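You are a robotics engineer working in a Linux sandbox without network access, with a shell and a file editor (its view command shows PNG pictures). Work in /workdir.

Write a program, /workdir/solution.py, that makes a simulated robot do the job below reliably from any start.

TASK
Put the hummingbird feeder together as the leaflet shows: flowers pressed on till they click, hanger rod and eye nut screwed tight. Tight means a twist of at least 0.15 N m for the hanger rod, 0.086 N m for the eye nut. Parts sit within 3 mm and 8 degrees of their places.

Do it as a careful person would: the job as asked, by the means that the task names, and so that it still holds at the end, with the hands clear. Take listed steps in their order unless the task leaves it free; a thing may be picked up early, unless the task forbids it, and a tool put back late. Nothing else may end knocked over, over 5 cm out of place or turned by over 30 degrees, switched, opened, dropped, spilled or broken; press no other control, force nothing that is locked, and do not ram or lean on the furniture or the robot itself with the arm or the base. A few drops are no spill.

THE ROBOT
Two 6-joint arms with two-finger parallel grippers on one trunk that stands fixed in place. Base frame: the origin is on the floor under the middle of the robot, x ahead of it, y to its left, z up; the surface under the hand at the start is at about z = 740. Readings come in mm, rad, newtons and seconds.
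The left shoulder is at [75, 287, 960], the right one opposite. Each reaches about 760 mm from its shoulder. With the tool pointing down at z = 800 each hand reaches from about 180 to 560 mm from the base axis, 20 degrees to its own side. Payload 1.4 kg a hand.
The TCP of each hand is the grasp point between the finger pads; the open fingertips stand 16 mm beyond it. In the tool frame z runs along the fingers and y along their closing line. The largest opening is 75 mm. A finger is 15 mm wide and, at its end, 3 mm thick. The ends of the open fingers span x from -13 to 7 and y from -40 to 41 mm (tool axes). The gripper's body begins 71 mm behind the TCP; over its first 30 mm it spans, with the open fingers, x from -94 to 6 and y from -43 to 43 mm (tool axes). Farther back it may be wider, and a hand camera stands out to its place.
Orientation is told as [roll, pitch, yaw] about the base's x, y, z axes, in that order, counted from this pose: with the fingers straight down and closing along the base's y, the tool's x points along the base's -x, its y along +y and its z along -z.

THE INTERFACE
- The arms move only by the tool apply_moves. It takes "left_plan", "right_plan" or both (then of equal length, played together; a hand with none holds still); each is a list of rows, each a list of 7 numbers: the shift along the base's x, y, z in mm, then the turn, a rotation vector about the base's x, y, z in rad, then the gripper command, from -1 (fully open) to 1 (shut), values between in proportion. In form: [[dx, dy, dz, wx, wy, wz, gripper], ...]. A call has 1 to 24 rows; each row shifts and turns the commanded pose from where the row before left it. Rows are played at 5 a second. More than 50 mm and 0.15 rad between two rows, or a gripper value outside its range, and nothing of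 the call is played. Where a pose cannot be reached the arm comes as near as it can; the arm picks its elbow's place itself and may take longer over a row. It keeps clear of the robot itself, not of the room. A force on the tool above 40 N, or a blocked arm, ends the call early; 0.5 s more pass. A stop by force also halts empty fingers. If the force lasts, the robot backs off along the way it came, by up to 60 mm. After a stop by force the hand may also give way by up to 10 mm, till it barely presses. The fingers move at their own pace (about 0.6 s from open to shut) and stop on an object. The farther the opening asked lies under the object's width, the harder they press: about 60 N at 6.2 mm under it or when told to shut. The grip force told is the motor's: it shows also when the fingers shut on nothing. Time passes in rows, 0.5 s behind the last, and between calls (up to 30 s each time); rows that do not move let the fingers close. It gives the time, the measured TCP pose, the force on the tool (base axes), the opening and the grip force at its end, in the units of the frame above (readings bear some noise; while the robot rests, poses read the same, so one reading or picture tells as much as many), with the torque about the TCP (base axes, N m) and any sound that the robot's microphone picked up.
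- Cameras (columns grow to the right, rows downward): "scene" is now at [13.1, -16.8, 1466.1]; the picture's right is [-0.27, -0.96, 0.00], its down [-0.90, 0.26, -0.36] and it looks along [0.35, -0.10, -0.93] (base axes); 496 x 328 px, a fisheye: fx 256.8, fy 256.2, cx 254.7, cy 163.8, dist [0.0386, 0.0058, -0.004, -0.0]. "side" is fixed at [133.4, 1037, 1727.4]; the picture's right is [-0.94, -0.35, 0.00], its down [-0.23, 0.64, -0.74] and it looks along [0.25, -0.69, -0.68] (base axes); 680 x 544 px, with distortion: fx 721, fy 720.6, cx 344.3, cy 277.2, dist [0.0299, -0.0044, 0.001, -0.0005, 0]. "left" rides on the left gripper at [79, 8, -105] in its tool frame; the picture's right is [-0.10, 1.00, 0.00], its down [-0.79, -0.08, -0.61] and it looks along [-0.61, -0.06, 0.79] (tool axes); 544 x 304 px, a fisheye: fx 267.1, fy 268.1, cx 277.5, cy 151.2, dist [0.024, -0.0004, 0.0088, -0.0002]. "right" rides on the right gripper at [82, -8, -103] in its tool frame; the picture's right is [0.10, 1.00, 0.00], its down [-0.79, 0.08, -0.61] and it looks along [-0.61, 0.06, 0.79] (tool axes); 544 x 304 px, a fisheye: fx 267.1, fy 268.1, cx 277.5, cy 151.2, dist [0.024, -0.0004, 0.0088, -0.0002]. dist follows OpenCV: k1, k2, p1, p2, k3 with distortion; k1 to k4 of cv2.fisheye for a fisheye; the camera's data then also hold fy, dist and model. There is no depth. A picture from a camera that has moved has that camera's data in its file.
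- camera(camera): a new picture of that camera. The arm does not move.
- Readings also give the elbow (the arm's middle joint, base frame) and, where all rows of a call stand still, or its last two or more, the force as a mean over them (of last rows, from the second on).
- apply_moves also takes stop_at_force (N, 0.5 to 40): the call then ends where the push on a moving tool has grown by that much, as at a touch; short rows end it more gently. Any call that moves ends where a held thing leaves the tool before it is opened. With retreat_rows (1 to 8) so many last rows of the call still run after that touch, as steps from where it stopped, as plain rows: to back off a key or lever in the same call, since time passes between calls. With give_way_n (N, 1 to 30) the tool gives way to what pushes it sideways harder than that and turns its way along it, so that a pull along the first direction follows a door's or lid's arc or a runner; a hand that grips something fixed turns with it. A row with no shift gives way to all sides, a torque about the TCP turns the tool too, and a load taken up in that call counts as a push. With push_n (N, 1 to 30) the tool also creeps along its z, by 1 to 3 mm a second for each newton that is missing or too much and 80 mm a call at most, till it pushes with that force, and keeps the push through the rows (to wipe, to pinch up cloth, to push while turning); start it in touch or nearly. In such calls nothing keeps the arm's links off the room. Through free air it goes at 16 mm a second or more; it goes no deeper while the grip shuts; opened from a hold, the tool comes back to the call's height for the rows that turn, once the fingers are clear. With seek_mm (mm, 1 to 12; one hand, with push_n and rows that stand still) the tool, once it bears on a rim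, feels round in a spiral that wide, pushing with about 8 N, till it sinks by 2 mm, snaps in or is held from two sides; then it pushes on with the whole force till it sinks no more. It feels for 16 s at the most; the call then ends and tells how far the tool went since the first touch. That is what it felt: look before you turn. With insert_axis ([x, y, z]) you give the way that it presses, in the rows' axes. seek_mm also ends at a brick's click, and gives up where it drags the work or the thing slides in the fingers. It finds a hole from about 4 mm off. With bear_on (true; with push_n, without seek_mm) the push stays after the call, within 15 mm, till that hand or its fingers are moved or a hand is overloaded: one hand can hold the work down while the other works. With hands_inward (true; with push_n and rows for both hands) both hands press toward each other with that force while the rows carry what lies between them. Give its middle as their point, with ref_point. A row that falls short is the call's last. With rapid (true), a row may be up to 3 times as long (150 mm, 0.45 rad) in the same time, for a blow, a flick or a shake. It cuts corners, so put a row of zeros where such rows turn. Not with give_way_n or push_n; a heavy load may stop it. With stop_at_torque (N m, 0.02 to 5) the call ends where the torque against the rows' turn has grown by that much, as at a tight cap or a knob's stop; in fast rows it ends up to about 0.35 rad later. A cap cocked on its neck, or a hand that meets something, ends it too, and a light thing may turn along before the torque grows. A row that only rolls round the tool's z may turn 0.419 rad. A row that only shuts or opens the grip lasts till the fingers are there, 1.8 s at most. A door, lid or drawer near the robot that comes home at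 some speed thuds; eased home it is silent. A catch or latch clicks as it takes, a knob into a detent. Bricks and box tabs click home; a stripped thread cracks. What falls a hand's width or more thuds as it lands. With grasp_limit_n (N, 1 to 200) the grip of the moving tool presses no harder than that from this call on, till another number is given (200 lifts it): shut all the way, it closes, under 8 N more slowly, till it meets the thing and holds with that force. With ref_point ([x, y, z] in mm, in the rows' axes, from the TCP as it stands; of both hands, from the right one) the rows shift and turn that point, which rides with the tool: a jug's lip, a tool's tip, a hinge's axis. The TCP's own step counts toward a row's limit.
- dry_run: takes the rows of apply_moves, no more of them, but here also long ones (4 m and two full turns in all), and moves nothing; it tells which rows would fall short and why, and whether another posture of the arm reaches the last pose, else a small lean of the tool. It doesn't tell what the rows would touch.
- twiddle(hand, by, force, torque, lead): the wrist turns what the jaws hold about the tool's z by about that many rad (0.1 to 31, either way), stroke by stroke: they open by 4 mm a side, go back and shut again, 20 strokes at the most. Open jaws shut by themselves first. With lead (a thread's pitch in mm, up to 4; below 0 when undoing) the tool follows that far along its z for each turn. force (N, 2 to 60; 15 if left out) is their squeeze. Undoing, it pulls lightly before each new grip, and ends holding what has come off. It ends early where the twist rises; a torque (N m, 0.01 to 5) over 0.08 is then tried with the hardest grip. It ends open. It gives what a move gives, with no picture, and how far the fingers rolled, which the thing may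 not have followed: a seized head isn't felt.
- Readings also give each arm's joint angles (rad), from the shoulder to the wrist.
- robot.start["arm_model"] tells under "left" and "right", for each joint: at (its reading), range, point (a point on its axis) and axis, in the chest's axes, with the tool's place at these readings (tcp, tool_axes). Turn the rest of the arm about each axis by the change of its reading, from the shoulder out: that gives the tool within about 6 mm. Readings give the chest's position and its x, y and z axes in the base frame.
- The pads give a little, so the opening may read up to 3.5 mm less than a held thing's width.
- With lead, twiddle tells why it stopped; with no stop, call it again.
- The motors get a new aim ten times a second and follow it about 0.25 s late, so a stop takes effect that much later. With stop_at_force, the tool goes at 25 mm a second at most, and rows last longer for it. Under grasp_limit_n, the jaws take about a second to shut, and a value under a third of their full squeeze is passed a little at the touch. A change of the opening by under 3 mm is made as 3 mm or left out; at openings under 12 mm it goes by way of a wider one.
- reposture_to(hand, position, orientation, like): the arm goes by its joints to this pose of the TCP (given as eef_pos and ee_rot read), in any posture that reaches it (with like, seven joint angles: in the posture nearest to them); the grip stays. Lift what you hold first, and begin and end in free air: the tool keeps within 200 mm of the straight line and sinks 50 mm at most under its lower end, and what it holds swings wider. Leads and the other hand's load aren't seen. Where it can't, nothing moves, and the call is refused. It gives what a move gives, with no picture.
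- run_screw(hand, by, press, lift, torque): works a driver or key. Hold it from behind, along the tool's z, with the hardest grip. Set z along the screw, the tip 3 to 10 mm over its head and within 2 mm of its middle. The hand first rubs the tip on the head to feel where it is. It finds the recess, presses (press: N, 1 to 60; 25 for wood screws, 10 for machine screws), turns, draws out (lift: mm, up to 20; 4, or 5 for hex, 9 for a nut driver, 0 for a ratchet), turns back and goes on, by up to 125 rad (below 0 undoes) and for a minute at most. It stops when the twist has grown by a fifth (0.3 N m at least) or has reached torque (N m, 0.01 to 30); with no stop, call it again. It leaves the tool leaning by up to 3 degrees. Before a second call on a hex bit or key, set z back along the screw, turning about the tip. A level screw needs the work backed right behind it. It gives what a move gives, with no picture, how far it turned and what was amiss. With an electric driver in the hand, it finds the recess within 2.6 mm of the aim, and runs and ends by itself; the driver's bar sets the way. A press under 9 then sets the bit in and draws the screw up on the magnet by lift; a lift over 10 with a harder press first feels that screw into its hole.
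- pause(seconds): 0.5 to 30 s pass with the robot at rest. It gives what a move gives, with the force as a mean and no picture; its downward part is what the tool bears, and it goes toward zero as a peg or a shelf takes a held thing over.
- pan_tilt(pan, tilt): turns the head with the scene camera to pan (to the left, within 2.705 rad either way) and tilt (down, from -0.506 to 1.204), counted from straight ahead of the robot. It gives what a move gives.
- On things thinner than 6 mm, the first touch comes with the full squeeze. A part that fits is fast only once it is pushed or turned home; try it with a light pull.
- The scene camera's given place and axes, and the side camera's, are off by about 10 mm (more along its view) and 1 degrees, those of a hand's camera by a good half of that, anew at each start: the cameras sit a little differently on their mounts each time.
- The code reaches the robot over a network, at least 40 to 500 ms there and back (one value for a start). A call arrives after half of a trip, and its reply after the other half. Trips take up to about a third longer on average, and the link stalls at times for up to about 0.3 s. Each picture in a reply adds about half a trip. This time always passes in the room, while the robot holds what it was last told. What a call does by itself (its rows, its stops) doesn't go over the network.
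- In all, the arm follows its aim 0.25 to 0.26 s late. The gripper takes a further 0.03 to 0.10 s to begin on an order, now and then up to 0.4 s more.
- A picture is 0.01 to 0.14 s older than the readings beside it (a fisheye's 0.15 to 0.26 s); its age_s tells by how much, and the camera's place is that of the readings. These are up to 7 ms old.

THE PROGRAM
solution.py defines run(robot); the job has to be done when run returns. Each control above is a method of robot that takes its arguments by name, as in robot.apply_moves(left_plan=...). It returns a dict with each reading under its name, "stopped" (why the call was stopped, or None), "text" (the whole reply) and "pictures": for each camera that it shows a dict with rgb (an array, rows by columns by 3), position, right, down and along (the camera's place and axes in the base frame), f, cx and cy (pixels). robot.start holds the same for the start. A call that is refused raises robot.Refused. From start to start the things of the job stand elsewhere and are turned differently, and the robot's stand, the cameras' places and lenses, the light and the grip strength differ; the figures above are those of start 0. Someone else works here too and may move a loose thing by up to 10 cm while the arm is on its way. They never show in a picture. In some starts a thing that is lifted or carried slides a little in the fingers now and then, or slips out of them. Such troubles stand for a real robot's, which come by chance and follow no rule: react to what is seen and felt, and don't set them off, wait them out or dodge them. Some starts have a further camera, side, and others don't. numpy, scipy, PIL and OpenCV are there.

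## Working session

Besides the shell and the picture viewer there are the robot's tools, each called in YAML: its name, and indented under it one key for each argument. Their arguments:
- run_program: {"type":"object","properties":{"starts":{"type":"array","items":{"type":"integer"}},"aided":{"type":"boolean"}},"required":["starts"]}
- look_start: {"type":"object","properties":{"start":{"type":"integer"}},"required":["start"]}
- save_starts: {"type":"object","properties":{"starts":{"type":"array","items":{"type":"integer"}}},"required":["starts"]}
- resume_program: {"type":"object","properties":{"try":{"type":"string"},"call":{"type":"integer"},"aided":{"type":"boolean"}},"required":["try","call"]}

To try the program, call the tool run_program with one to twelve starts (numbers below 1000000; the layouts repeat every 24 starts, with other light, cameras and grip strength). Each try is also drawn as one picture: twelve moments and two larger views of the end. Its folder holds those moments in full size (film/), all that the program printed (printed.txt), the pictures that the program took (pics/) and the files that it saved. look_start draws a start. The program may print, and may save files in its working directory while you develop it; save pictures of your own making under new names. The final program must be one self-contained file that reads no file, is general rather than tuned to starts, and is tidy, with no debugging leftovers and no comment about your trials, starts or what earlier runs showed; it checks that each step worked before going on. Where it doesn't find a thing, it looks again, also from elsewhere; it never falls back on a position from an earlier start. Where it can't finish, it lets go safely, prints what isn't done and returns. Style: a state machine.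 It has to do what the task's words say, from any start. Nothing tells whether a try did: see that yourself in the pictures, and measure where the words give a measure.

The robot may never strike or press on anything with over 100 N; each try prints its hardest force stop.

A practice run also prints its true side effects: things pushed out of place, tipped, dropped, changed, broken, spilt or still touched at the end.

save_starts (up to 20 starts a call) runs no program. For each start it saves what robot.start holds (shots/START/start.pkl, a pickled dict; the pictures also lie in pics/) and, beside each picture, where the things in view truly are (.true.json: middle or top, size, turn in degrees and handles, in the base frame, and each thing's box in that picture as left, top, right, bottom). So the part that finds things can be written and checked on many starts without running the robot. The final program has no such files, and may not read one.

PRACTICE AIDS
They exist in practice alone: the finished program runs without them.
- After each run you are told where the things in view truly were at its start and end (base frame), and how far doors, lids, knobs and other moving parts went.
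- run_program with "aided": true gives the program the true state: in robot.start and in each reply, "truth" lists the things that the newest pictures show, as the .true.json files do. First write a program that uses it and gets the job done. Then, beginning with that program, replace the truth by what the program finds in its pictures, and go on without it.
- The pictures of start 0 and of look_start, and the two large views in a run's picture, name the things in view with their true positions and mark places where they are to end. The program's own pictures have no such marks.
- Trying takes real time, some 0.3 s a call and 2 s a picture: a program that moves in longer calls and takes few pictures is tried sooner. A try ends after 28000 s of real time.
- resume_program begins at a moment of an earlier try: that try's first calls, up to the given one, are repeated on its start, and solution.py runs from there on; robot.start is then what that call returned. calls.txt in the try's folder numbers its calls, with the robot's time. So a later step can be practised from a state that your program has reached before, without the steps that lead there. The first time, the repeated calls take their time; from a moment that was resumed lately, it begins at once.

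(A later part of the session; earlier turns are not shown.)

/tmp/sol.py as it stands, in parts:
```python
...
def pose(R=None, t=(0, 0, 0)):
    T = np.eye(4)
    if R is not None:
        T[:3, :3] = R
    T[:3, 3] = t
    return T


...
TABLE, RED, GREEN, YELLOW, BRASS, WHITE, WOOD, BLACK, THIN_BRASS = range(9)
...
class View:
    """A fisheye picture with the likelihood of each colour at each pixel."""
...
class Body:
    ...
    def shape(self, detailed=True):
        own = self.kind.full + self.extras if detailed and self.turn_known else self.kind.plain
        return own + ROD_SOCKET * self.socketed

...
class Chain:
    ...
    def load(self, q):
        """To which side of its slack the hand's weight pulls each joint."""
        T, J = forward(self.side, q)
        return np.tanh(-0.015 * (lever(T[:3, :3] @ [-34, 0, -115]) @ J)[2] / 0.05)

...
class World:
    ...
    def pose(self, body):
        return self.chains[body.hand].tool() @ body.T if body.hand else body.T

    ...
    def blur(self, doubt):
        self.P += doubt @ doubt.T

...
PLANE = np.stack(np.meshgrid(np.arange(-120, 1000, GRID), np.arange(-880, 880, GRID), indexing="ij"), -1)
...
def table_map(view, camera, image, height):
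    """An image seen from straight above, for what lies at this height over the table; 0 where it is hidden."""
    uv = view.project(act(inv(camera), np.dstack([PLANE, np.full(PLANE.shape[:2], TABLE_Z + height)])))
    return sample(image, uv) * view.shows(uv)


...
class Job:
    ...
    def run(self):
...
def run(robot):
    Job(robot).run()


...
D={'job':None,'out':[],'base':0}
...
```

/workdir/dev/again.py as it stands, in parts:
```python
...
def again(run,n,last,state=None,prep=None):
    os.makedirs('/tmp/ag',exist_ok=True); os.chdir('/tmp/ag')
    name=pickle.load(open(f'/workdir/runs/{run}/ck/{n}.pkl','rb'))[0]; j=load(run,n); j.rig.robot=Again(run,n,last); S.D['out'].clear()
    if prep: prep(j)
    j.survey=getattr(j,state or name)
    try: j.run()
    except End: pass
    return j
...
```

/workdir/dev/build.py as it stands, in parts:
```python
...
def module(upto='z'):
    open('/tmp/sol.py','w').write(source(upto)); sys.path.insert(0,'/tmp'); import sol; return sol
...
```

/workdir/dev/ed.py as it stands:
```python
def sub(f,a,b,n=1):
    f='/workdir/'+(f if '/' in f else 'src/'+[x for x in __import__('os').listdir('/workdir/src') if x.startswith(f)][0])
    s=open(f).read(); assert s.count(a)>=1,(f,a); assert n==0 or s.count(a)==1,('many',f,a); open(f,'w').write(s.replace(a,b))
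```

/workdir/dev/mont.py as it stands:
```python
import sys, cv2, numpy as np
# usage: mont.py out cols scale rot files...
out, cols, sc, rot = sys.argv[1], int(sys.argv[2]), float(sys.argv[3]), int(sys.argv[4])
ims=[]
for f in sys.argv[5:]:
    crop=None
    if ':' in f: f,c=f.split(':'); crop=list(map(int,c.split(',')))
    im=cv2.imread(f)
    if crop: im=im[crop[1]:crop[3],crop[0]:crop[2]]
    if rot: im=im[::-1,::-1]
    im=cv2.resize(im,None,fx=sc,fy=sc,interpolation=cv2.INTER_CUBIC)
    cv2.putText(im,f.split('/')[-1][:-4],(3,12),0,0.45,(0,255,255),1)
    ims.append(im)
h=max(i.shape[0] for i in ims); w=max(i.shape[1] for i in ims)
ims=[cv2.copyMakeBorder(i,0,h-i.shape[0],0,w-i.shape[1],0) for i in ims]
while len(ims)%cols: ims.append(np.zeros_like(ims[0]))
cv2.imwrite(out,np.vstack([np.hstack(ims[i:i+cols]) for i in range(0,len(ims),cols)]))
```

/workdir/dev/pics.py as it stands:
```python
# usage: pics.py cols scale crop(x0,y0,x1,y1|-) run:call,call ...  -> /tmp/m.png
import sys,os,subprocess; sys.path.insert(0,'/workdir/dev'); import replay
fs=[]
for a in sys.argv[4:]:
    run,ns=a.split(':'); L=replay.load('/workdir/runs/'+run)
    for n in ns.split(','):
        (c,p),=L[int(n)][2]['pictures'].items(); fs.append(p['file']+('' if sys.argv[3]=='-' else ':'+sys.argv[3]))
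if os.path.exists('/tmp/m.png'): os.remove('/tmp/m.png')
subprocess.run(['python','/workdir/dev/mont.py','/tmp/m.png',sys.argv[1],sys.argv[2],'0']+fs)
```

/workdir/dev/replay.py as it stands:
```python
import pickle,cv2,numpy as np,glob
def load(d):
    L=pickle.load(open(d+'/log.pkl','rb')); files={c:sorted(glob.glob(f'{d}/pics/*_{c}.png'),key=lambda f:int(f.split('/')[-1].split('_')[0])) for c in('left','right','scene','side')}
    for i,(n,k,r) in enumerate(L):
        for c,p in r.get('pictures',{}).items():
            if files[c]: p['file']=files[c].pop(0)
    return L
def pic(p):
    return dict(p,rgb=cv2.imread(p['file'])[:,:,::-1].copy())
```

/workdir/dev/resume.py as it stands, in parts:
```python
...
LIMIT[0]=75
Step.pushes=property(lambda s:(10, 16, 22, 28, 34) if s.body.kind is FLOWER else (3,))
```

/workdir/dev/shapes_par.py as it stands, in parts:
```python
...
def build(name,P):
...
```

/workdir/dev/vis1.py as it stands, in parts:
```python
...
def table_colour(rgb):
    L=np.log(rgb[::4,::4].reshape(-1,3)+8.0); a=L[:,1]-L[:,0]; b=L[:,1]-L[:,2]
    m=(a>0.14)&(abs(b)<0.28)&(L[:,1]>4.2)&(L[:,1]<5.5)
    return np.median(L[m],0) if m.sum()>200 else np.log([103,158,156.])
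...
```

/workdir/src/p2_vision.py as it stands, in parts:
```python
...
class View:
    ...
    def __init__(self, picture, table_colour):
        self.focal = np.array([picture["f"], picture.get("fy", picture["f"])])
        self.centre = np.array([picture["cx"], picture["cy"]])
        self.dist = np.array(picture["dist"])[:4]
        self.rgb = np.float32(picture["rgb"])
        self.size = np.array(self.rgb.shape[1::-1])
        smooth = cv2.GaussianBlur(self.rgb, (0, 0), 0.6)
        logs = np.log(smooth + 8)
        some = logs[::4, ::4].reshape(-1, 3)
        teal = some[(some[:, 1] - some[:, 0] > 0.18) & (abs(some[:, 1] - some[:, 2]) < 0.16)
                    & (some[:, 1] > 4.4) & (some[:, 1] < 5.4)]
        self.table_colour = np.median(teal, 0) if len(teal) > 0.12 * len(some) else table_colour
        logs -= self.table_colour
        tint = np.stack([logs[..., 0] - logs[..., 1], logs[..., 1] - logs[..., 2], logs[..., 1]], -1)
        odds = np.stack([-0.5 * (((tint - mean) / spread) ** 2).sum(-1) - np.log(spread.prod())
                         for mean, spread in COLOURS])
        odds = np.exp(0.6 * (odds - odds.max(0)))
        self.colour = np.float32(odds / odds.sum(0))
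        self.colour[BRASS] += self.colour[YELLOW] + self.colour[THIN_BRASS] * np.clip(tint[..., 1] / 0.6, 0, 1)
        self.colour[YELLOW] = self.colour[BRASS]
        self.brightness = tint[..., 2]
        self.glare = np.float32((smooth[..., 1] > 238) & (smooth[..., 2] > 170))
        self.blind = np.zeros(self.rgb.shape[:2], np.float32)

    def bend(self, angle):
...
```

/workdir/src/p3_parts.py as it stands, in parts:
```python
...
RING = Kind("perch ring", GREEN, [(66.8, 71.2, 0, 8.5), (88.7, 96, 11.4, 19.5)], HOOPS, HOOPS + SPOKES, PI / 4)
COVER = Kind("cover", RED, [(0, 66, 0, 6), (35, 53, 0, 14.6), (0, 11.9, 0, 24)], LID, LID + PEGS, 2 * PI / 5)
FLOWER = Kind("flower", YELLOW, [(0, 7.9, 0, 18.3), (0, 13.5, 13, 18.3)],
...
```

```bash
cd /workdir && sed -n 175,340p src/p2_vision.py
```

```text
class Outline:
    """Points on the visible edges of a thing, in its own frame, with the colours due on either side."""

    def __init__(self, points, normals, inner, outer, trust):
        self.points, self.normals, self.inner, self.outer, self.trust = points, normals, inner, outer, trust
        golden = np.isin(inner, (YELLOW, BRASS)) & np.isin(outer, (YELLOW, BRASS))
        self.border = (inner != outer) & ~golden

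    def only(self, keep):
        return Outline(self.points[keep], self.normals[keep], self.inner[keep], self.outer[keep], self.trust[keep])

    def colour_at(self, images, uv):
        """The likelihood of each point's own colour at its row of pixel positions."""
        values = np.zeros(uv.shape[:-1], np.float32)
        for colour in np.unique(self.inner):
            values[self.inner == colour] = sample(images[colour], uv[self.inner == colour])
        return values


def outline(view, shape, T, others, spacing):
    """The outline of a shape at pose T in the camera, among other solids that may hide it."""
    own = placed(shape, T)
    rows = []
    for lathe, M in own:
        if lathe.colour >= 0:
            points, tangents, normals = lathe.edges(inv(M)[:3, 3], spacing)
            rows.append(np.c_[act(M, points), tangents @ M[:3, :3].T, normals @ M[:3, :3].T])
    rows = np.vstack(rows)
    rows = rows[view.shows(view.project(rows[:, :3]))]
    lifted = rows[:, :3] + 0.05 * rows[:, 6:]
    rows = rows[cast(own + others, unit(lifted))[0] > np.linalg.norm(lifted, axis=1) - 0.3]
    uv = view.project(rows[:, :3])
    n = unit(view.project(rows[:, :3] + 0.1 * rows[:, 3:6]) - uv)[:, ::-1] * [-1, 1]
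    probes = view.rays(np.vstack([uv + k * n for k in (-2.2, -0.25, 0.25, 2.2)]))
    depth, colour, face = (v.reshape(4, -1) for v in cast(own + others, probes))
    clean = (face[0] == face[1]) & (face[2] == face[3])
    thin = (colour[1] != colour[2]) & (colour[0] == colour[3])
    keep = np.where(colour[1] == colour[2], clean & (face[1] != face[2]),
                    thin | (colour[0] == colour[1]) & (colour[3] == colour[2]))
    flip = depth[1] > depth[2]
    n[flip] *= -1
    inner, outer = np.where(flip, colour[2], colour[1]), np.where(flip, colour[1], colour[2])
    trust = np.where(thin, 0.1, np.where(clean, 1, 0.3))
    return Outline(act(inv(T), rows[:, :3]), n, inner, outer, trust).only(keep & (inner >= 0))


# ---------------------------------------------------------------- fitting outlines to a picture

def find_edges(view, line, uv, reach):
    """How far along its normal the picture's edge lies from each outline point, and how clear it is (0 to 1)."""
    s = np.arange(-int(2 * reach) - 6, int(2 * reach) + 7) * 0.5
    probes = uv[:, None] + line.normals[:, None] * s[:, None]
    along = 0.8 * (line.normals[:, ::-1] * [1, -1])[:, None]
    rgb = sum(sample(view.rgb, probes + k * along) for k in (-1, 0, 1)) / 3
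    slope, contrast = np.zeros((2, *probes.shape[:2]))
    slope[:, 2:-2] = np.linalg.norm(rgb[:, 4:] - rgb[:, :-4] + rgb[:, 3:-1] - rgb[:, 1:-3], axis=2) / 3
    shaded_green = 0.5 * sample(view.colour[BLACK], probes) * (line.inner == GREEN)[:, None]
    own = line.colour_at(view.colour, probes) + shaded_green
    inside = np.maximum(own[:, :-6], own[:, 2:-4])
    contrast[:, 3:-3] = np.where(line.border[:, None], inside - own[:, 6:], np.minimum(own[:, :-6], own[:, 6:]))
    peak = (slope >= np.roll(slope, 1, 1)) & (slope > np.roll(slope, -1, 1)) & (abs(s) <= reach) & (slope > 2.5)
    clear = peak * np.clip(contrast, 0, 1) * slope / (slope + 8)
    i, j = np.arange(len(uv)), np.clip((clear / (1 + (s / reach) ** 2)).argmax(1), 1, len(s) - 2)
    before, top, after = slope[i, j - 1], slope[i, j], slope[i, j + 1]
    offset = s[j] + 0.25 * np.clip((before - after) / np.minimum(before - 2 * top + after, -1e-6), -1, 1)
    return offset, np.where(clear[i, j] > 0.12, clear[i, j], 0)


def edge_jacobian(view, line, T):
    """Pixels that each outline point moves along its normal for a step of the thing."""
    points = act(T, line.points)
    slopes = view.slopes(points, line.normals)
    return np.c_[slopes, np.cross(points - T[:3, 3], slopes)]


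def align(view, line, T, covariance):
    """Slides an outline through the two ways in which its picture is least certain.

    Returns the best step, the colour contrast there, and the doubt in pixels that is left.
    """
    line = line.only(line.border)
    line = line.only(slice(None, None, len(line.points) // 120 + 1))
    values, vectors = np.linalg.eigh(covariance)
    root = vectors * np.sqrt(np.maximum(values, 0))
    _, pixels, ways = np.linalg.svd(edge_jacobian(view, line, T) @ root / math.sqrt(len(line.points) / 2),
                                    full_matrices=False)
    stride = max(1.2, pixels[0] / 8)
    axes = [np.arange(-n, n + 1) * stride / max(p, 1e-6) for p in pixels[:2] for n in [int(3.2 * p / stride)]]
    grid = np.stack(np.meshgrid(*axes), -1).reshape(-1, 2)
    steps = grid @ ways[:2] @ root.T
    points = act(T, line.points)[:, None]
    uv = view.project(points + steps[:, :3] + np.cross(steps[:, 3:], points - T[:3, 3]))
    images = {c: cv2.GaussianBlur(view.colour[c], (0, 0), 0.5 * stride) for c in np.unique(line.inner)}
    n = line.normals[:, None] * max(stride, 1.5)
    inside = np.maximum(line.colour_at(images, uv - n), line.colour_at(images, uv - n / 2))
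    contrast = ((inside - line.colour_at(images, uv + 1.3 * n)) * view.shows(uv)).mean(0)
    best = np.argmax(contrast - 0.008 * (grid ** 2).sum(1))
    return steps[best], contrast[best], max(stride, pixels[2])


def overlap(view, shape, T, others, kind):
    """How well a shape covers the patch of its colour in the picture (0 to 1), and how bright that patch is."""
    middle = act(T, kind.middle)
    half = 1.25 * view.focal[0] * kind.span / norm(middle) + 2
    uv = view.project(middle) + np.stack(np.meshgrid(*[np.linspace(-half, half, 56)] * 2), -1)
    rays = view.rays(uv).reshape(-1, 3)
    depth, colour, _ = (v.reshape(56, 56) for v in cast(placed(shape, T), rays))
    free = view.shows(uv) & (cast(others, rays)[0].reshape(56, 56) >= depth)
    due = cv2.GaussianBlur(np.float32(colour == kind.colour), (0, 0), 0.3 + 20 / half) * free
    free = free * cv2.dilate(np.float32(due > 0.1), np.ones((15, 15), np.uint8)) * (1 - 0.8 * sample(view.glare, uv))
    seen = sample(view.colour[kind.colour], uv)
    shared = np.minimum(due, seen) * free
    return (shared.sum() / max((np.maximum(due, seen) * free).sum(), 1e-6),
            (shared * sample(view.brightness, uv)).sum() / max(shared.sum(), 1e-6))


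class Fit:
    """The pose of a thing in a picture, as a step from the expected pose, and the evidence for it."""

    def __init__(self, view, trace, T, covariance):
        self.step, self.score, self.count, self.surprise = np.zeros(6), 0.0, 0, 0.0
        self.line = trace(T)
        if self.line.border.sum() < 10:
            return
        prior = np.linalg.inv(covariance + np.diag([1e-3] * 3 + [1e-8] * 3))
        self.step, _, doubt = align(view, self.line, T, covariance)
        reaches = [r for r in (7, 5, 3.5) if r < 2 + 2 * doubt] + [2.2, 1.6]
        for reach in reaches:
            now = nudged(T, self.step)
            if reach in (reaches[0], 2.2):
                self.line = trace(now)
            if self.line.border.sum() < 10:
                self.count = self.score = 0
                return
            self.improve(view, now, prior, reach)
        self.surprise = math.sqrt(self.step @ prior @ self.step)

    def improve(self, view, now, prior, reach):
        line = self.line
        uv = view.project(act(now, line.points))
        offset, clear = find_edges(view, line, uv, reach)
        weight = clear * line.trust * np.where(line.border, 1, 0.6 * (reach < 3)) / 0.3 ** 2
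        weight *= min(1, 60 / max(1, (line.trust * (clear > 0)).sum()))
        # Three further unknowns take up what all edges share: a swelling and a shift of the picture.
        J = np.c_[edge_jacobian(view, line, now), line.border, line.normals]
        seen = offset + J[:, :6] @ self.step + 0.15 * line.border
        shared = np.diag([0] * 6 + [1 / 0.25 ** 2, 1 / 0.12 ** 2, 1 / 0.12 ** 2])
        x = np.r_[self.step, 0, 0, 0]
        for _ in range(4):
            w = weight / (1 + ((seen - J @ x) / (0.3 * reach)) ** 2)
            info, pull = (J.T * w) @ J + shared, J.T @ (w * seen)
            x = np.linalg.solve(info + np.pad(prior, (0, 3)), pull)
        self.step = x[:6]
        gain = info[:6, 6:] @ np.linalg.inv(info[6:, 6:])
        self.info, self.pull = info[:6, :6] - gain @ info[6:, :6], pull[:6] - gain @ pull[6:]
        self.matched = (clear > 0) * np.exp(-0.5 * ((seen - J @ x) / 0.8) ** 2)
        counted = np.where(line.border, 1, 0.3) * np.where(self.matched > 0.3, 1, 1 - 0.8 * sample(view.glare, uv))
        self.count, self.score = int(line.border.sum()), float(self.matched @ counted / counted.sum())


# ---------------------------------------------------------------- the fingers as seen by the hand's camera

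FINGER = np.array([[-61.23, 3.03, -46.73], [-15.27, -0.04, 3.57], [-3.85, 0.1, 16.57], [6.31, 0.18, 16.7],
                   [7.34, 2.45, 15.97], [7.55, 7.19, -11.59], [8.4, 19.29, -42.97]])
```

```bash
cd /workdir && cat > dev/glare.py <<'E'
import cv2,numpy as np,glob,json,sys
sys.path.insert(0,'/workdir/dev'); import build; S=build.module('p5')
out={}
for f in glob.glob('shots/*/pics/*scene.png')+glob.glob('runs/*/pics/000_scene.png'):
    n=int(f.split('/')[1].split('start')[-1]); p=json.load(open(f[:-3]+'json')); p['rgb']=cv2.imread(f)[:,:,::-1]; p.setdefault('f',p.get('fx'))
    v=S.View(p,np.log([103.,148,147])); cam=S.pose(np.array([p[a] for a in ('right','down','along')]).T,p['position'])
    g=S.table_map(v,cam,np.float32((v.rgb[...,1]>225)&(v.rgb[...,2]>200)&(v.rgb[...,0]<=v.rgb[...,1]+2)),0)
    m=(S.PLANE[...,0]>240)&(S.PLANE[...,0]<640)&(abs(S.PLANE[...,1])<600)
    out[n]=(round(float(g[m].mean()),3),f,np.exp(v.table_colour).round())
r=sorted(out.items(),key=lambda x:-x[1][0]); print(len(r),[(n,a[0],a[2][1]) for n,a in r[:20]])
import os,subprocess
if os.path.exists('/tmp/m.png'): os.remove('/tmp/m.png')
subprocess.run(['python','dev/mont.py','/tmp/m.png','4','0.7','0']+[a[1] for n,a in r[:16]])
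E
python dev/glare.py | sed 's/np.float[0-9]*//g'
```

```text
44 [(22, 0.44, (148.0)), (12, 0.158, (147.0)), (79, 0.157, (157.0)), (5, 0.118, (207.0)), (19, 0.106, (173.0)), (88, 0.071, (169.0)), (10, 0.049, (183.0)), (74, 0.038, (202.0)), (63, 0.029, (179.0)), (9, 0.019, (130.0)), (16, 0.017, (159.0)), (85, 0.017, (177.0)), (54, 0.017, (181.0)), (13, 0.016, (153.0)), (93, 0.01, (144.0)), (80, 0.009, (157.0)), (4, 0.008, (146.0)), (17, 0.007, (183.0)), (15, 0.005, (168.0)), (7, 0.003, (138.0))]
```

View /tmp/m.png

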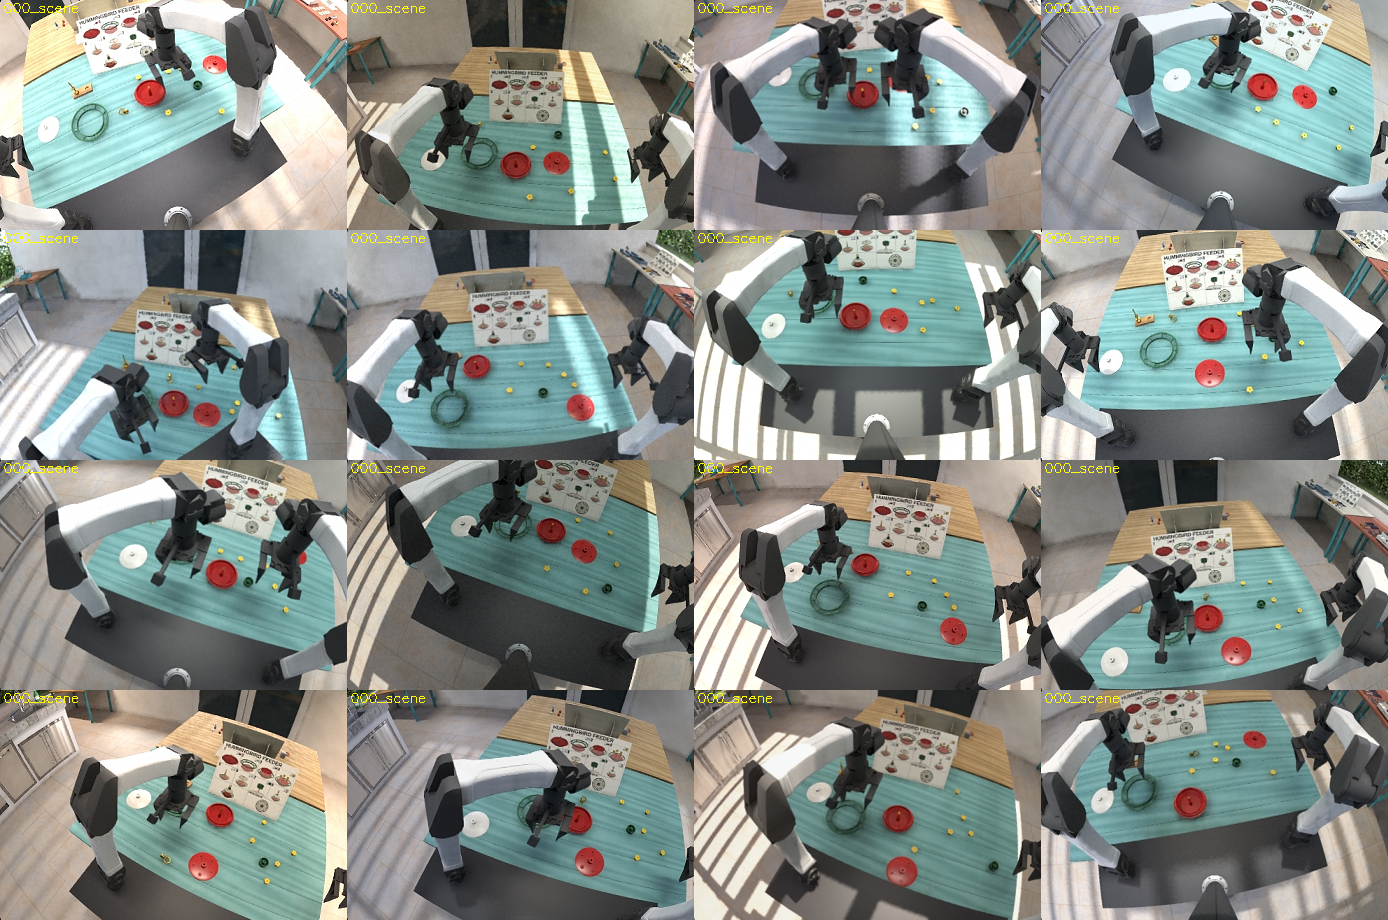

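save_starts:
  starts: [100,101,102,103,104,105,106,107,108,109,110,111,112,113,114,115,116,117,118,119]

```text
shots/100: start.pkl, pics/000_scene.true.json, pics/000_right.true.json, pics/000_left.true.json, pics/000_side.true.json
shots/101: start.pkl, pics/000_scene.true.json, pics/000_right.true.json, pics/000_left.true.json, pics/000_side.true.json
shots/102: start.pkl, pics/000_scene.true.json, pics/000_right.true.json, pics/000_left.true.json, pics/000_side.true.json
shots/103: start.pkl, pics/000_scene.true.json, pics/000_right.true.json, pics/000_left.true.json, pics/000_side.true.json
shots/104: start.pkl, pics/000_scene.true.json, pics/000_right.true.json, pics/000_left.true.json, pics/000_side.true.json
shots/105: start.pkl, pics/000_scene.true.json, pics/000_right.true.json, pics/000_left.true.json, pics/000_side.true.json
shots/106: start.pkl, pics/000_scene.true.json, pics/000_right.true.json, pics/000_left.true.json, pics/000_side.true.json
shots/107: start.pkl, pics/000_scene.true.json, pics/000_right.true.json, pics/000_left.true.json, pics/000_side.true.json
shots/108: start.pkl, pics/000_scene.true.json, pics/000_right.true.json, pics/000_left.true.json, pics/000_side.true.json
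shots/109: start.pkl, pics/000_scene.true.json, pics/000_right.true.json, pics/000_left.true.json, pics/000_side.true.json
shots/110: start.pkl, pics/000_scene.true.json, pics/000_right.true.json, pics/000_left.true.json, pics/000_side.true.json
shots/111: start.pkl, pics/000_scene.true.json, pics/000_right.true.json, pics/000_left.true.json, pics/000_side.true.json
shots/112: start.pkl, pics/000_scene.true.json, pics/000_right.true.json, pics/000_left.true.json, pics/000_side.true.json
shots/113: start.pkl, pics/000_scene.true.json, pics/000_right.true.json, pics/000_left.true.json, pics/000_side.true.json
shots/114: start.pkl, pics/000_scene.true.json, pics/000_right.true.json, pics/000_left.true.json, pics/000_side.true.json
shots/115: start.pkl, pics/000_scene.true.json, pics/000_right.true.json, pics/000_left.true.json, pics/000_side.true.json
shots/116: start.pkl, pics/000_scene.true.json, pics/000_right.true.json, pics/000_left.true.json, pics/000_side.true.json
shots/117: start.pkl, pics/000_scene.true.json, pics/000_right.true.json, pics/000_left.true.json, pics/000_side.true.json
shots/118: start.pkl, pics/000_scene.true.json, pics/000_right.true.json, pics/000_left.true.json, pics/000_side.true.json
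shots/119: start.pkl, pics/000_scene.true.json, pics/000_right.true.json, pics/000_left.true.json, pics/000_side.true.json
```

save_starts:
  starts: [120,121,122,123,124,125,126,127,128,129,130,131,132,133,134,135,136,137,138,139]

```text
shots/120: start.pkl, pics/000_scene.true.json, pics/000_right.true.json, pics/000_left.true.json, pics/000_side.true.json
shots/121: start.pkl, pics/000_scene.true.json, pics/000_right.true.json, pics/000_left.true.json, pics/000_side.true.json
shots/122: start.pkl, pics/000_scene.true.json, pics/000_right.true.json, pics/000_left.true.json, pics/000_side.true.json
shots/123: start.pkl, pics/000_scene.true.json, pics/000_right.true.json, pics/000_left.true.json, pics/000_side.true.json
shots/124: start.pkl, pics/000_scene.true.json, pics/000_right.true.json, pics/000_left.true.json, pics/000_side.true.json
shots/125: start.pkl, pics/000_scene.true.json, pics/000_right.true.json, pics/000_left.true.json, pics/000_side.true.json
shots/126: start.pkl, pics/000_scene.true.json, pics/000_right.true.json, pics/000_left.true.json, pics/000_side.true.json
shots/127: start.pkl, pics/000_scene.true.json, pics/000_right.true.json, pics/000_left.true.json, pics/000_side.true.json
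shots/128: start.pkl, pics/000_scene.true.json, pics/000_right.true.json, pics/000_left.true.json, pics/000_side.true.json
shots/129: start.pkl, pics/000_scene.true.json, pics/000_right.true.json, pics/000_left.true.json, pics/000_side.true.json
shots/130: start.pkl, pics/000_scene.true.json, pics/000_right.true.json, pics/000_left.true.json, pics/000_side.true.json
shots/131: start.pkl, pics/000_scene.true.json, pics/000_right.true.json, pics/000_left.true.json, pics/000_side.true.json
shots/132: start.pkl, pics/000_scene.true.json, pics/000_right.true.json, pics/000_left.true.json, pics/000_side.true.json
shots/133: start.pkl, pics/000_scene.true.json, pics/000_right.true.json, pics/000_left.true.json, pics/000_side.true.json
shots/134: start.pkl, pics/000_scene.true.json, pics/000_right.true.json, pics/000_left.true.json, pics/000_side.true.json
shots/135: start.pkl, pics/000_scene.true.json, pics/000_right.true.json, pics/000_left.true.json, pics/000_side.true.json
shots/136: start.pkl, pics/000_scene.true.json, pics/000_right.true.json, pics/000_left.true.json, pics/000_side.true.json
shots/137: start.pkl, pics/000_scene.true.json, pics/000_right.true.json, pics/000_left.true.json, pics/000_side.true.json
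shots/138: start.pkl, pics/000_scene.true.json, pics/000_right.true.json, pics/000_left.true.json, pics/000_side.true.json
shots/139: start.pkl, pics/000_scene.true.json, pics/000_right.true.json, pics/000_left.true.json, pics/000_side.true.json
```

save_starts:
  starts: [140,141,142,143,144,145,146,147,148,149,150,151,152,153,154,155,156,157,158,159]

```text
shots/140: start.pkl, pics/000_scene.true.json, pics/000_right.true.json, pics/000_left.true.json, pics/000_side.true.json
shots/141: start.pkl, pics/000_scene.true.json, pics/000_right.true.json, pics/000_left.true.json, pics/000_side.true.json
shots/142: start.pkl, pics/000_scene.true.json, pics/000_right.true.json, pics/000_left.true.json, pics/000_side.true.json
shots/143: start.pkl, pics/000_scene.true.json, pics/000_right.true.json, pics/000_left.true.json, pics/000_side.true.json
shots/144: start.pkl, pics/000_scene.true.json, pics/000_right.true.json, pics/000_left.true.json, pics/000_side.true.json
shots/145: start.pkl, pics/000_scene.true.json, pics/000_right.true.json, pics/000_left.true.json, pics/000_side.true.json
shots/146: start.pkl, pics/000_scene.true.json, pics/000_right.true.json, pics/000_left.true.json, pics/000_side.true.json
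shots/147: start.pkl, pics/000_scene.true.json, pics/000_right.true.json, pics/000_left.true.json, pics/000_side.true.json
shots/148: start.pkl, pics/000_scene.true.json, pics/000_right.true.json, pics/000_left.true.json, pics/000_side.true.json
shots/149: start.pkl, pics/000_scene.true.json, pics/000_right.true.json, pics/000_left.true.json, pics/000_side.true.json
shots/150: start.pkl, pics/000_scene.true.json, pics/000_right.true.json, pics/000_left.true.json, pics/000_side.true.json
shots/151: start.pkl, pics/000_scene.true.json, pics/000_right.true.json, pics/000_left.true.json, pics/000_side.true.json
shots/152: start.pkl, pics/000_scene.true.json, pics/000_right.true.json, pics/000_left.true.json, pics/000_side.true.json
shots/153: start.pkl, pics/000_scene.true.json, pics/000_right.true.json, pics/000_left.true.json, pics/000_side.true.json
shots/154: start.pkl, pics/000_scene.true.json, pics/000_right.true.json, pics/000_left.true.json, pics/000_side.true.json
shots/155: start.pkl, pics/000_scene.true.json, pics/000_right.true.json, pics/000_left.true.json, pics/000_side.true.json
shots/156: start.pkl, pics/000_scene.true.json, pics/000_right.true.json, pics/000_left.true.json, pics/000_side.true.json
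shots/157: start.pkl, pics/000_scene.true.json, pics/000_right.true.json, pics/000_left.true.json, pics/000_side.true.json
shots/158: start.pkl, pics/000_scene.true.json, pics/000_right.true.json, pics/000_left.true.json, pics/000_side.true.json
shots/159: start.pkl, pics/000_scene.true.json, pics/000_right.true.json, pics/000_left.true.json, pics/000_side.true.json
```

save_starts:
  starts: [160,161,162,163,164,165,166,167,168,169,170,171,172,173,174,175,176,177,178,179]

```text
shots/160: start.pkl, pics/000_scene.true.json, pics/000_right.true.json, pics/000_left.true.json, pics/000_side.true.json
shots/161: start.pkl, pics/000_scene.true.json, pics/000_right.true.json, pics/000_left.true.json, pics/000_side.true.json
shots/162: start.pkl, pics/000_scene.true.json, pics/000_right.true.json, pics/000_left.true.json, pics/000_side.true.json
shots/163: start.pkl, pics/000_scene.true.json, pics/000_right.true.json, pics/000_left.true.json, pics/000_side.true.json
shots/164: start.pkl, pics/000_scene.true.json, pics/000_right.true.json, pics/000_left.true.json, pics/000_side.true.json
shots/165: start.pkl, pics/000_scene.true.json, pics/000_right.true.json, pics/000_left.true.json, pics/000_side.true.json
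shots/166: start.pkl, pics/000_scene.true.json, pics/000_right.true.json, pics/000_left.true.json, pics/000_side.true.json
shots/167: start.pkl, pics/000_scene.true.json, pics/000_right.true.json, pics/000_left.true.json, pics/000_side.true.json
shots/168: start.pkl, pics/000_scene.true.json, pics/000_right.true.json, pics/000_left.true.json, pics/000_side.true.json
shots/169: start.pkl, pics/000_scene.true.json, pics/000_right.true.json, pics/000_left.true.json, pics/000_side.true.json
shots/170: start.pkl, pics/000_scene.true.json, pics/000_right.true.json, pics/000_left.true.json, pics/000_side.true.json
shots/171: start.pkl, pics/000_scene.true.json, pics/000_right.true.json, pics/000_left.true.json, pics/000_side.true.json
shots/172: start.pkl, pics/000_scene.true.json, pics/000_right.true.json, pics/000_left.true.json, pics/000_side.true.json
shots/173: start.pkl, pics/000_scene.true.json, pics/000_right.true.json, pics/000_left.true.json, pics/000_side.true.json
shots/174: start.pkl, pics/000_scene.true.json, pics/000_right.true.json, pics/000_left.true.json, pics/000_side.true.json
shots/175: start.pkl, pics/000_scene.true.json, pics/000_right.true.json, pics/000_left.true.json, pics/000_side.true.json
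shots/176: start.pkl, pics/000_scene.true.json, pics/000_right.true.json, pics/000_left.true.json, pics/000_side.true.json
shots/177: start.pkl, pics/000_scene.true.json, pics/000_right.true.json, pics/000_left.true.json, pics/000_side.true.json
shots/178: start.pkl, pics/000_scene.true.json, pics/000_right.true.json, pics/000_left.true.json, pics/000_side.true.json
shots/179: start.pkl, pics/000_scene.true.json, pics/000_right.true.json, pics/000_left.true.json, pics/000_side.true.json
```

save_starts:
  starts: [180,181,182,183,184,185,186,187,188,189,190,191,192,193,194,195,196,197,198,199]

```text
shots/180: start.pkl, pics/000_scene.true.json, pics/000_right.true.json, pics/000_left.true.json, pics/000_side.true.json
shots/181: start.pkl, pics/000_scene.true.json, pics/000_right.true.json, pics/000_left.true.json, pics/000_side.true.json
shots/182: start.pkl, pics/000_scene.true.json, pics/000_right.true.json, pics/000_left.true.json, pics/000_side.true.json
shots/183: start.pkl, pics/000_scene.true.json, pics/000_right.true.json, pics/000_left.true.json, pics/000_side.true.json
shots/184: start.pkl, pics/000_scene.true.json, pics/000_right.true.json, pics/000_left.true.json, pics/000_side.true.json
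shots/185: start.pkl, pics/000_scene.true.json, pics/000_right.true.json, pics/000_left.true.json, pics/000_side.true.json
shots/186: start.pkl, pics/000_scene.true.json, pics/000_right.true.json, pics/000_left.true.json, pics/000_side.true.json
shots/187: start.pkl, pics/000_scene.true.json, pics/000_right.true.json, pics/000_left.true.json, pics/000_side.true.json
shots/188: start.pkl, pics/000_scene.true.json, pics/000_right.true.json, pics/000_left.true.json, pics/000_side.true.json
shots/189: start.pkl, pics/000_scene.true.json, pics/000_right.true.json, pics/000_left.true.json, pics/000_side.true.json
shots/190: start.pkl, pics/000_scene.true.json, pics/000_right.true.json, pics/000_left.true.json, pics/000_side.true.json
shots/191: start.pkl, pics/000_scene.true.json, pics/000_right.true.json, pics/000_left.true.json, pics/000_side.true.json
shots/192: start.pkl, pics/000_scene.true.json, pics/000_right.true.json, pics/000_left.true.json, pics/000_side.true.json
shots/193: start.pkl, pics/000_scene.true.json, pics/000_right.true.json, pics/000_left.true.json, pics/000_side.true.json
shots/194: start.pkl, pics/000_scene.true.json, pics/000_right.true.json, pics/000_left.true.json, pics/000_side.true.json
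shots/195: start.pkl, pics/000_scene.true.json, pics/000_right.true.json, pics/000_left.true.json, pics/000_side.true.json
shots/196: start.pkl, pics/000_scene.true.json, pics/000_right.true.json, pics/000_left.true.json, pics/000_side.true.json
shots/197: start.pkl, pics/000_scene.true.json, pics/000_right.true.json, pics/000_left.true.json, pics/000_side.true.json
shots/198: start.pkl, pics/000_scene.true.json, pics/000_right.true.json, pics/000_left.true.json, pics/000_side.true.json
shots/199: start.pkl, pics/000_scene.true.json, pics/000_right.true.json, pics/000_left.true.json, pics/000_side.true.json
```

```bash
cd /workdir; python -c "
import json; d=json.load(open('shots/100/pics/000_scene.true.json')); print(str(d)[:500])"; cat > dev/glare2.py <<'E'
import cv2,numpy as np,glob,json,sys
sys.path.insert(0,'/workdir/dev'); import build; S=build.module('p5')
COL={'dish':S.RED,'ring':S.GREEN,'cover':S.RED,'moat':S.GREEN,'flower':S.YELLOW,'nut':S.BRASS,'guard':S.WHITE,'rod':S.BRASS}
rows=[]
for f in sorted(glob.glob('shots/*/pics/*.png')):
    if 'side' in f: continue
    n=int(f.split('/')[1]); p=json.load(open(f[:-3]+'json')); p['rgb']=cv2.imread(f)[:,:,::-1]; p.setdefault('f',p.get('fx'))
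    v=S.View(p,np.log([103.,148,147])); t=json.load(open(f[:-3]+'true.json'))
    for th in (t if isinstance(t,list) else t['things']):
        k=th['name'].split()[-1]
        if k not in COL or 'box' not in th: continue
        x0,y0,x1,y1=map(int,th['box'])
        if min(x0,y0)<4 or x1>v.size[0]-5 or y1>v.size[1]-5: continue
        c=v.rgb[y0-3:y1+4,x0-3:x1+4]; rim=np.vstack([c[0],c[-1],c[:,0],c[:,-1]])
        rows.append((float(np.mean(rim[:,1]>min(235,1.45*np.exp(v.table_colour[1])))),n,k,f,(x0,y0,x1,y1)))
rows.sort(reverse=True); ims=[]; seen={}
for g,n,k,f,(x0,y0,x1,y1) in rows:
    if g<0.2: break
    seen.setdefault(n,[]).append(k[:3])
    if seen[n].count(k[:3])>2 or len(ims)>=60: continue
    h=max(x1-x0,y1-y0)*0.8+6; s=60/h; cx,cy=(x0+x1)/2,(y0+y1)/2
    im=cv2.warpAffine(cv2.imread(f),np.float32([[s,0,60-cx*s],[0,s,60-cy*s]]),(120,120),flags=cv2.INTER_CUBIC)
    cv2.putText(im,f'{n} {f.split("_")[-1][:1]}',(2,12),0,0.45,(255,0,255),1); ims.append(im)
print(len(seen),{n:' '.join(k) for n,k in seen.items()})
while len(ims)%12: ims.append(ims[0]*0)
cv2.imwrite('/tmp/m.png',np.vstack([np.hstack(ims[i:i+12]) for i in range(0,len(ims),12)]))
E
rm -f /tmp/m.png; python dev/glare2.py
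```

```text
{'time_s': 0.0, 'things': [{'name': 'nectar dish', 'centre': [426.0, -44.0, 776.0], 'size': [146.0, 146.0, 73.0], 'yaw': -91.0, 'tilt': 0, 'foot_top_z': [740.0, 813.0], 'box': [298, 266, 348, 313]}, {'name': 'perch ring', 'centre': [369.0, 199.0, 750.0], 'size': [192.0, 192.0, 20.0], 'yaw': -176.0, 'tilt': 0, 'foot_top_z': [740.0, 760.0], 'box': [212, 255, 275, 311]}, {'name': 'feeder cover', 'centre': [500.0, -243.0, 752.0], 'size': [132.0, 132.0, 24.0], 'yaw': -2.0, 'tilt': 0, 'foot_top_z': [7
14 {158: 'moa cov flo gua dis flo nut rod rin', 114: 'moa flo flo flo cov flo moa flo cov dis flo cov flo flo flo', 22: 'gua nut rin rod cov flo dis flo moa', 189: 'nut gua', 164: 'flo flo flo cov flo flo moa cov', 153: 'nut cov dis', 123: 'moa rod flo dis moa', 12: 'flo flo flo flo flo', 109: 'flo', 107: 'rod', 198: 'flo', 105: 'flo', 142: 'cov', 112: 'cov'}
```

View /tmp/m.png

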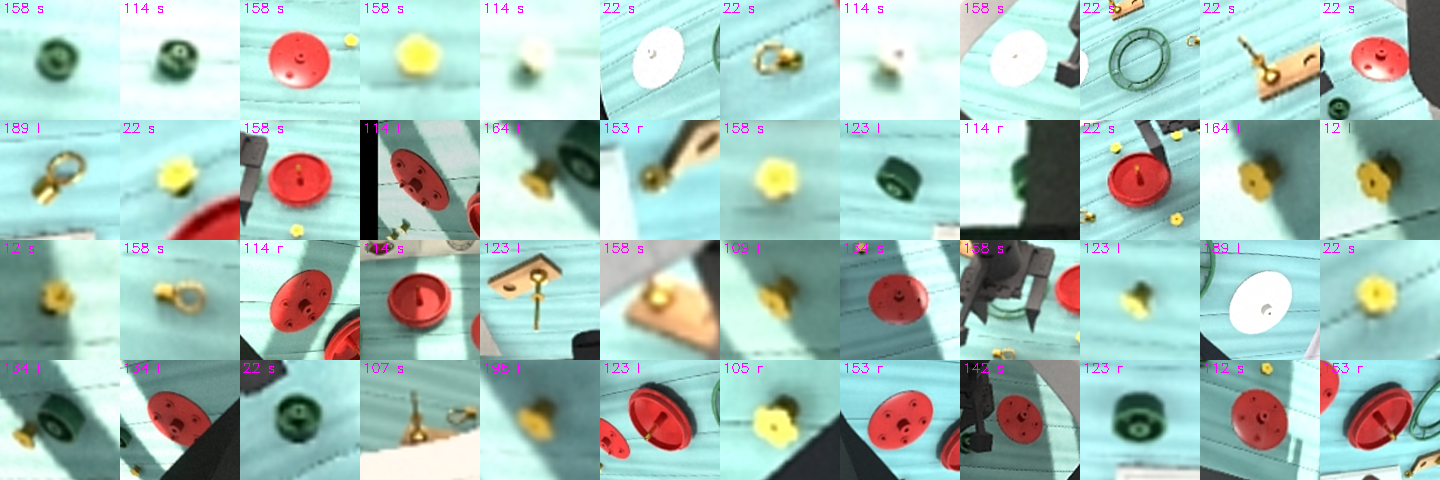

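```bash
cd /workdir && cat > dev/cls.py <<'E'
# usage: cls.py scale files... -> picture + colour classes
import cv2,numpy as np,glob,json,sys
sys.path.insert(0,'/workdir/dev'); import build; S=build.module('p5')
PAL=np.float32([[60,130,130],[220,0,0],[0,170,0],[0,0,0],[255,220,0],[255,255,255],[150,90,40],[0,0,0],[0,0,0]])
ims=[]
for f in sys.argv[2:]:
    if '/' not in f: f='shots/%s/pics/000_%s.png'%tuple(f.split(':'))
    p=json.load(open(f[:-3]+'json')); p['rgb']=cv2.imread(f)[:,:,::-1]; p.setdefault('f',p.get('fx'))
    v=S.View(p,np.log([103.,148,147])); print(f,np.exp(v.table_colour).round()-8,np.percentile(v.rgb.reshape(-1,3),99.9,axis=0))
    c=np.clip(np.einsum('kij,kc->ijc',v.colour[:9],PAL),0,255)
    ims.append(cv2.resize(np.uint8(np.vstack([v.rgb,c]))[:,:,::-1],(int(500*float(sys.argv[1])),int(600*float(sys.argv[1]))),interpolation=cv2.INTER_AREA))
n=int(3.01/float(sys.argv[1]))
while len(ims)%n: ims.append(ims[0]*0)
cv2.imwrite('/tmp/m.png',np.vstack([np.hstack(ims[i:i+n]) for i in range(0,len(ims),n)]))
E
rm -f /tmp/m.png; python dev/cls.py 0.75 22:scene 158:scene 189:left 123:left 114:scene 114:right 164:left runs/023_start91/pics/290_right.png
```

```text
shots/22/pics/000_scene.png [ 95. 140. 139.] [255. 255. 255.]
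shots/158/pics/000_scene.png [ 95. 140. 139.] [255. 255. 255.]
shots/189/pics/000_left.png [126. 177. 178.] [255. 255. 255.]
shots/123/pics/000_left.png [139. 189. 186.] [255. 255. 255.]
shots/114/pics/000_scene.png [114. 157. 146.] [255. 255. 255.]
shots/114/pics/000_right.png [111. 155. 141.] [255. 255. 255.]
shots/164/pics/000_left.png [ 94. 133. 128.] [255. 255. 255.]
runs/023_start91/pics/290_right.png [ 93. 126. 117.] [250. 244. 239.]
```

View /tmp/m.png

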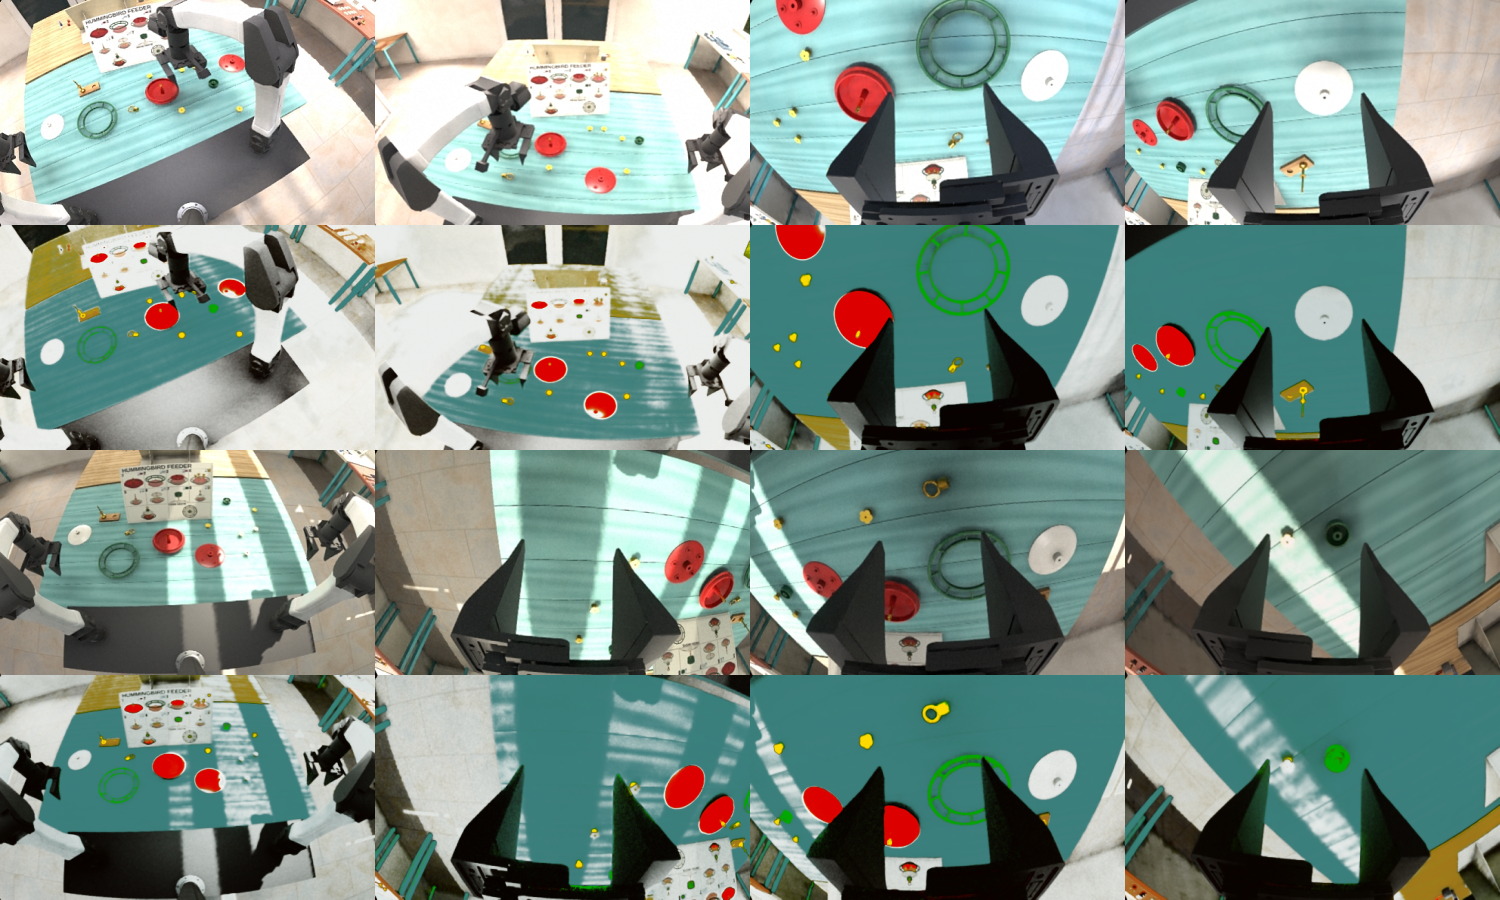

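```bash
cd /workdir && cat > /tmp/e2.py <<'E'
import sys; sys.path.insert(0,'/workdir/dev')
from ed import sub
sub('p2','''        self.glare = np.float32((smooth[..., 1] > 238) & (smooth[..., 2] > 170))
        self.blind = np.zeros(self.rgb.shape[:2], np.float32)
''','''        self.glare = np.float32((smooth[..., 1] > 232) & (smooth[..., 2] > 170))
        self.blind = np.zeros(self.rgb.shape[:2], np.float32)
        self.allow_for_sun(smooth[..., 0], tint)

    def allow_for_sun(self, red, tint):
        """Sunlight bleaches the table and burns a flower's petals out; only the red channel tells them apart."""
        sunny = self.brightness > 0.38
        burnt = sunny * np.clip((red / max(245, np.percentile(red, 99.9)) - 0.945) / 0.035, 0, 1)
        bleached = np.float32(sunny * (1 - burnt) * (tint[..., 0] < 0.27) * (abs(tint[..., 1]) < 0.15))
        self.colour[YELLOW] = np.maximum(self.colour[YELLOW], burnt * (cv2.blur(bleached, (81, 81)) > 0.12))
        self.colour[TABLE] = np.maximum(self.colour[TABLE], bleached)
        self.colour[WHITE] *= 1 - bleached
''')
sub('p3','(35, 53, 0, 14.6)','(35, 53, 0, 11.5)')
sub('p9','(10, 16, 22, 28, 34)','(10, 16, 22, 28)')
E
python /tmp/e2.py; cat > /tmp/t.py <<'E'
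import sys; sys.path.insert(0,'/workdir/dev')
from again import *
j=again('023_start91',238,256); print('\n'.join(S.D['out'][:9])); b=j.body; print(b.T[:3,3],b.rest)
E
python /tmp/t.py | cut -c1-150; rm -f /tmp/m.png; python dev/cls.py 0.75 158:scene 114:scene 114:right runs/023_start91/pics/290_right.png >/dev/null
```

```text
Trouble: the flower is not to be seen where it should be.
 238 FIND flow5 t=437
 243   look scene 0.3s  +2 lost flow5  
 245   look scene 0.5s  +2 lost flow5  
 247   look scene 0.1s  +3 lost flow5  
 249   look scene 0.7s  +2 lost flow5  
 251   look right 0.8s  +2   
 251 PICK flow5 t=459 right rest 0 hold [ 0.   0.  17.5] lean 0.55 cant 0.00 cost 2.7
 253   look right 0.0s  +2   
 253 TROUBLE Trouble('the flower is not to be seen where it should be')
[ 255.4 -858.9  747.6] 2
```

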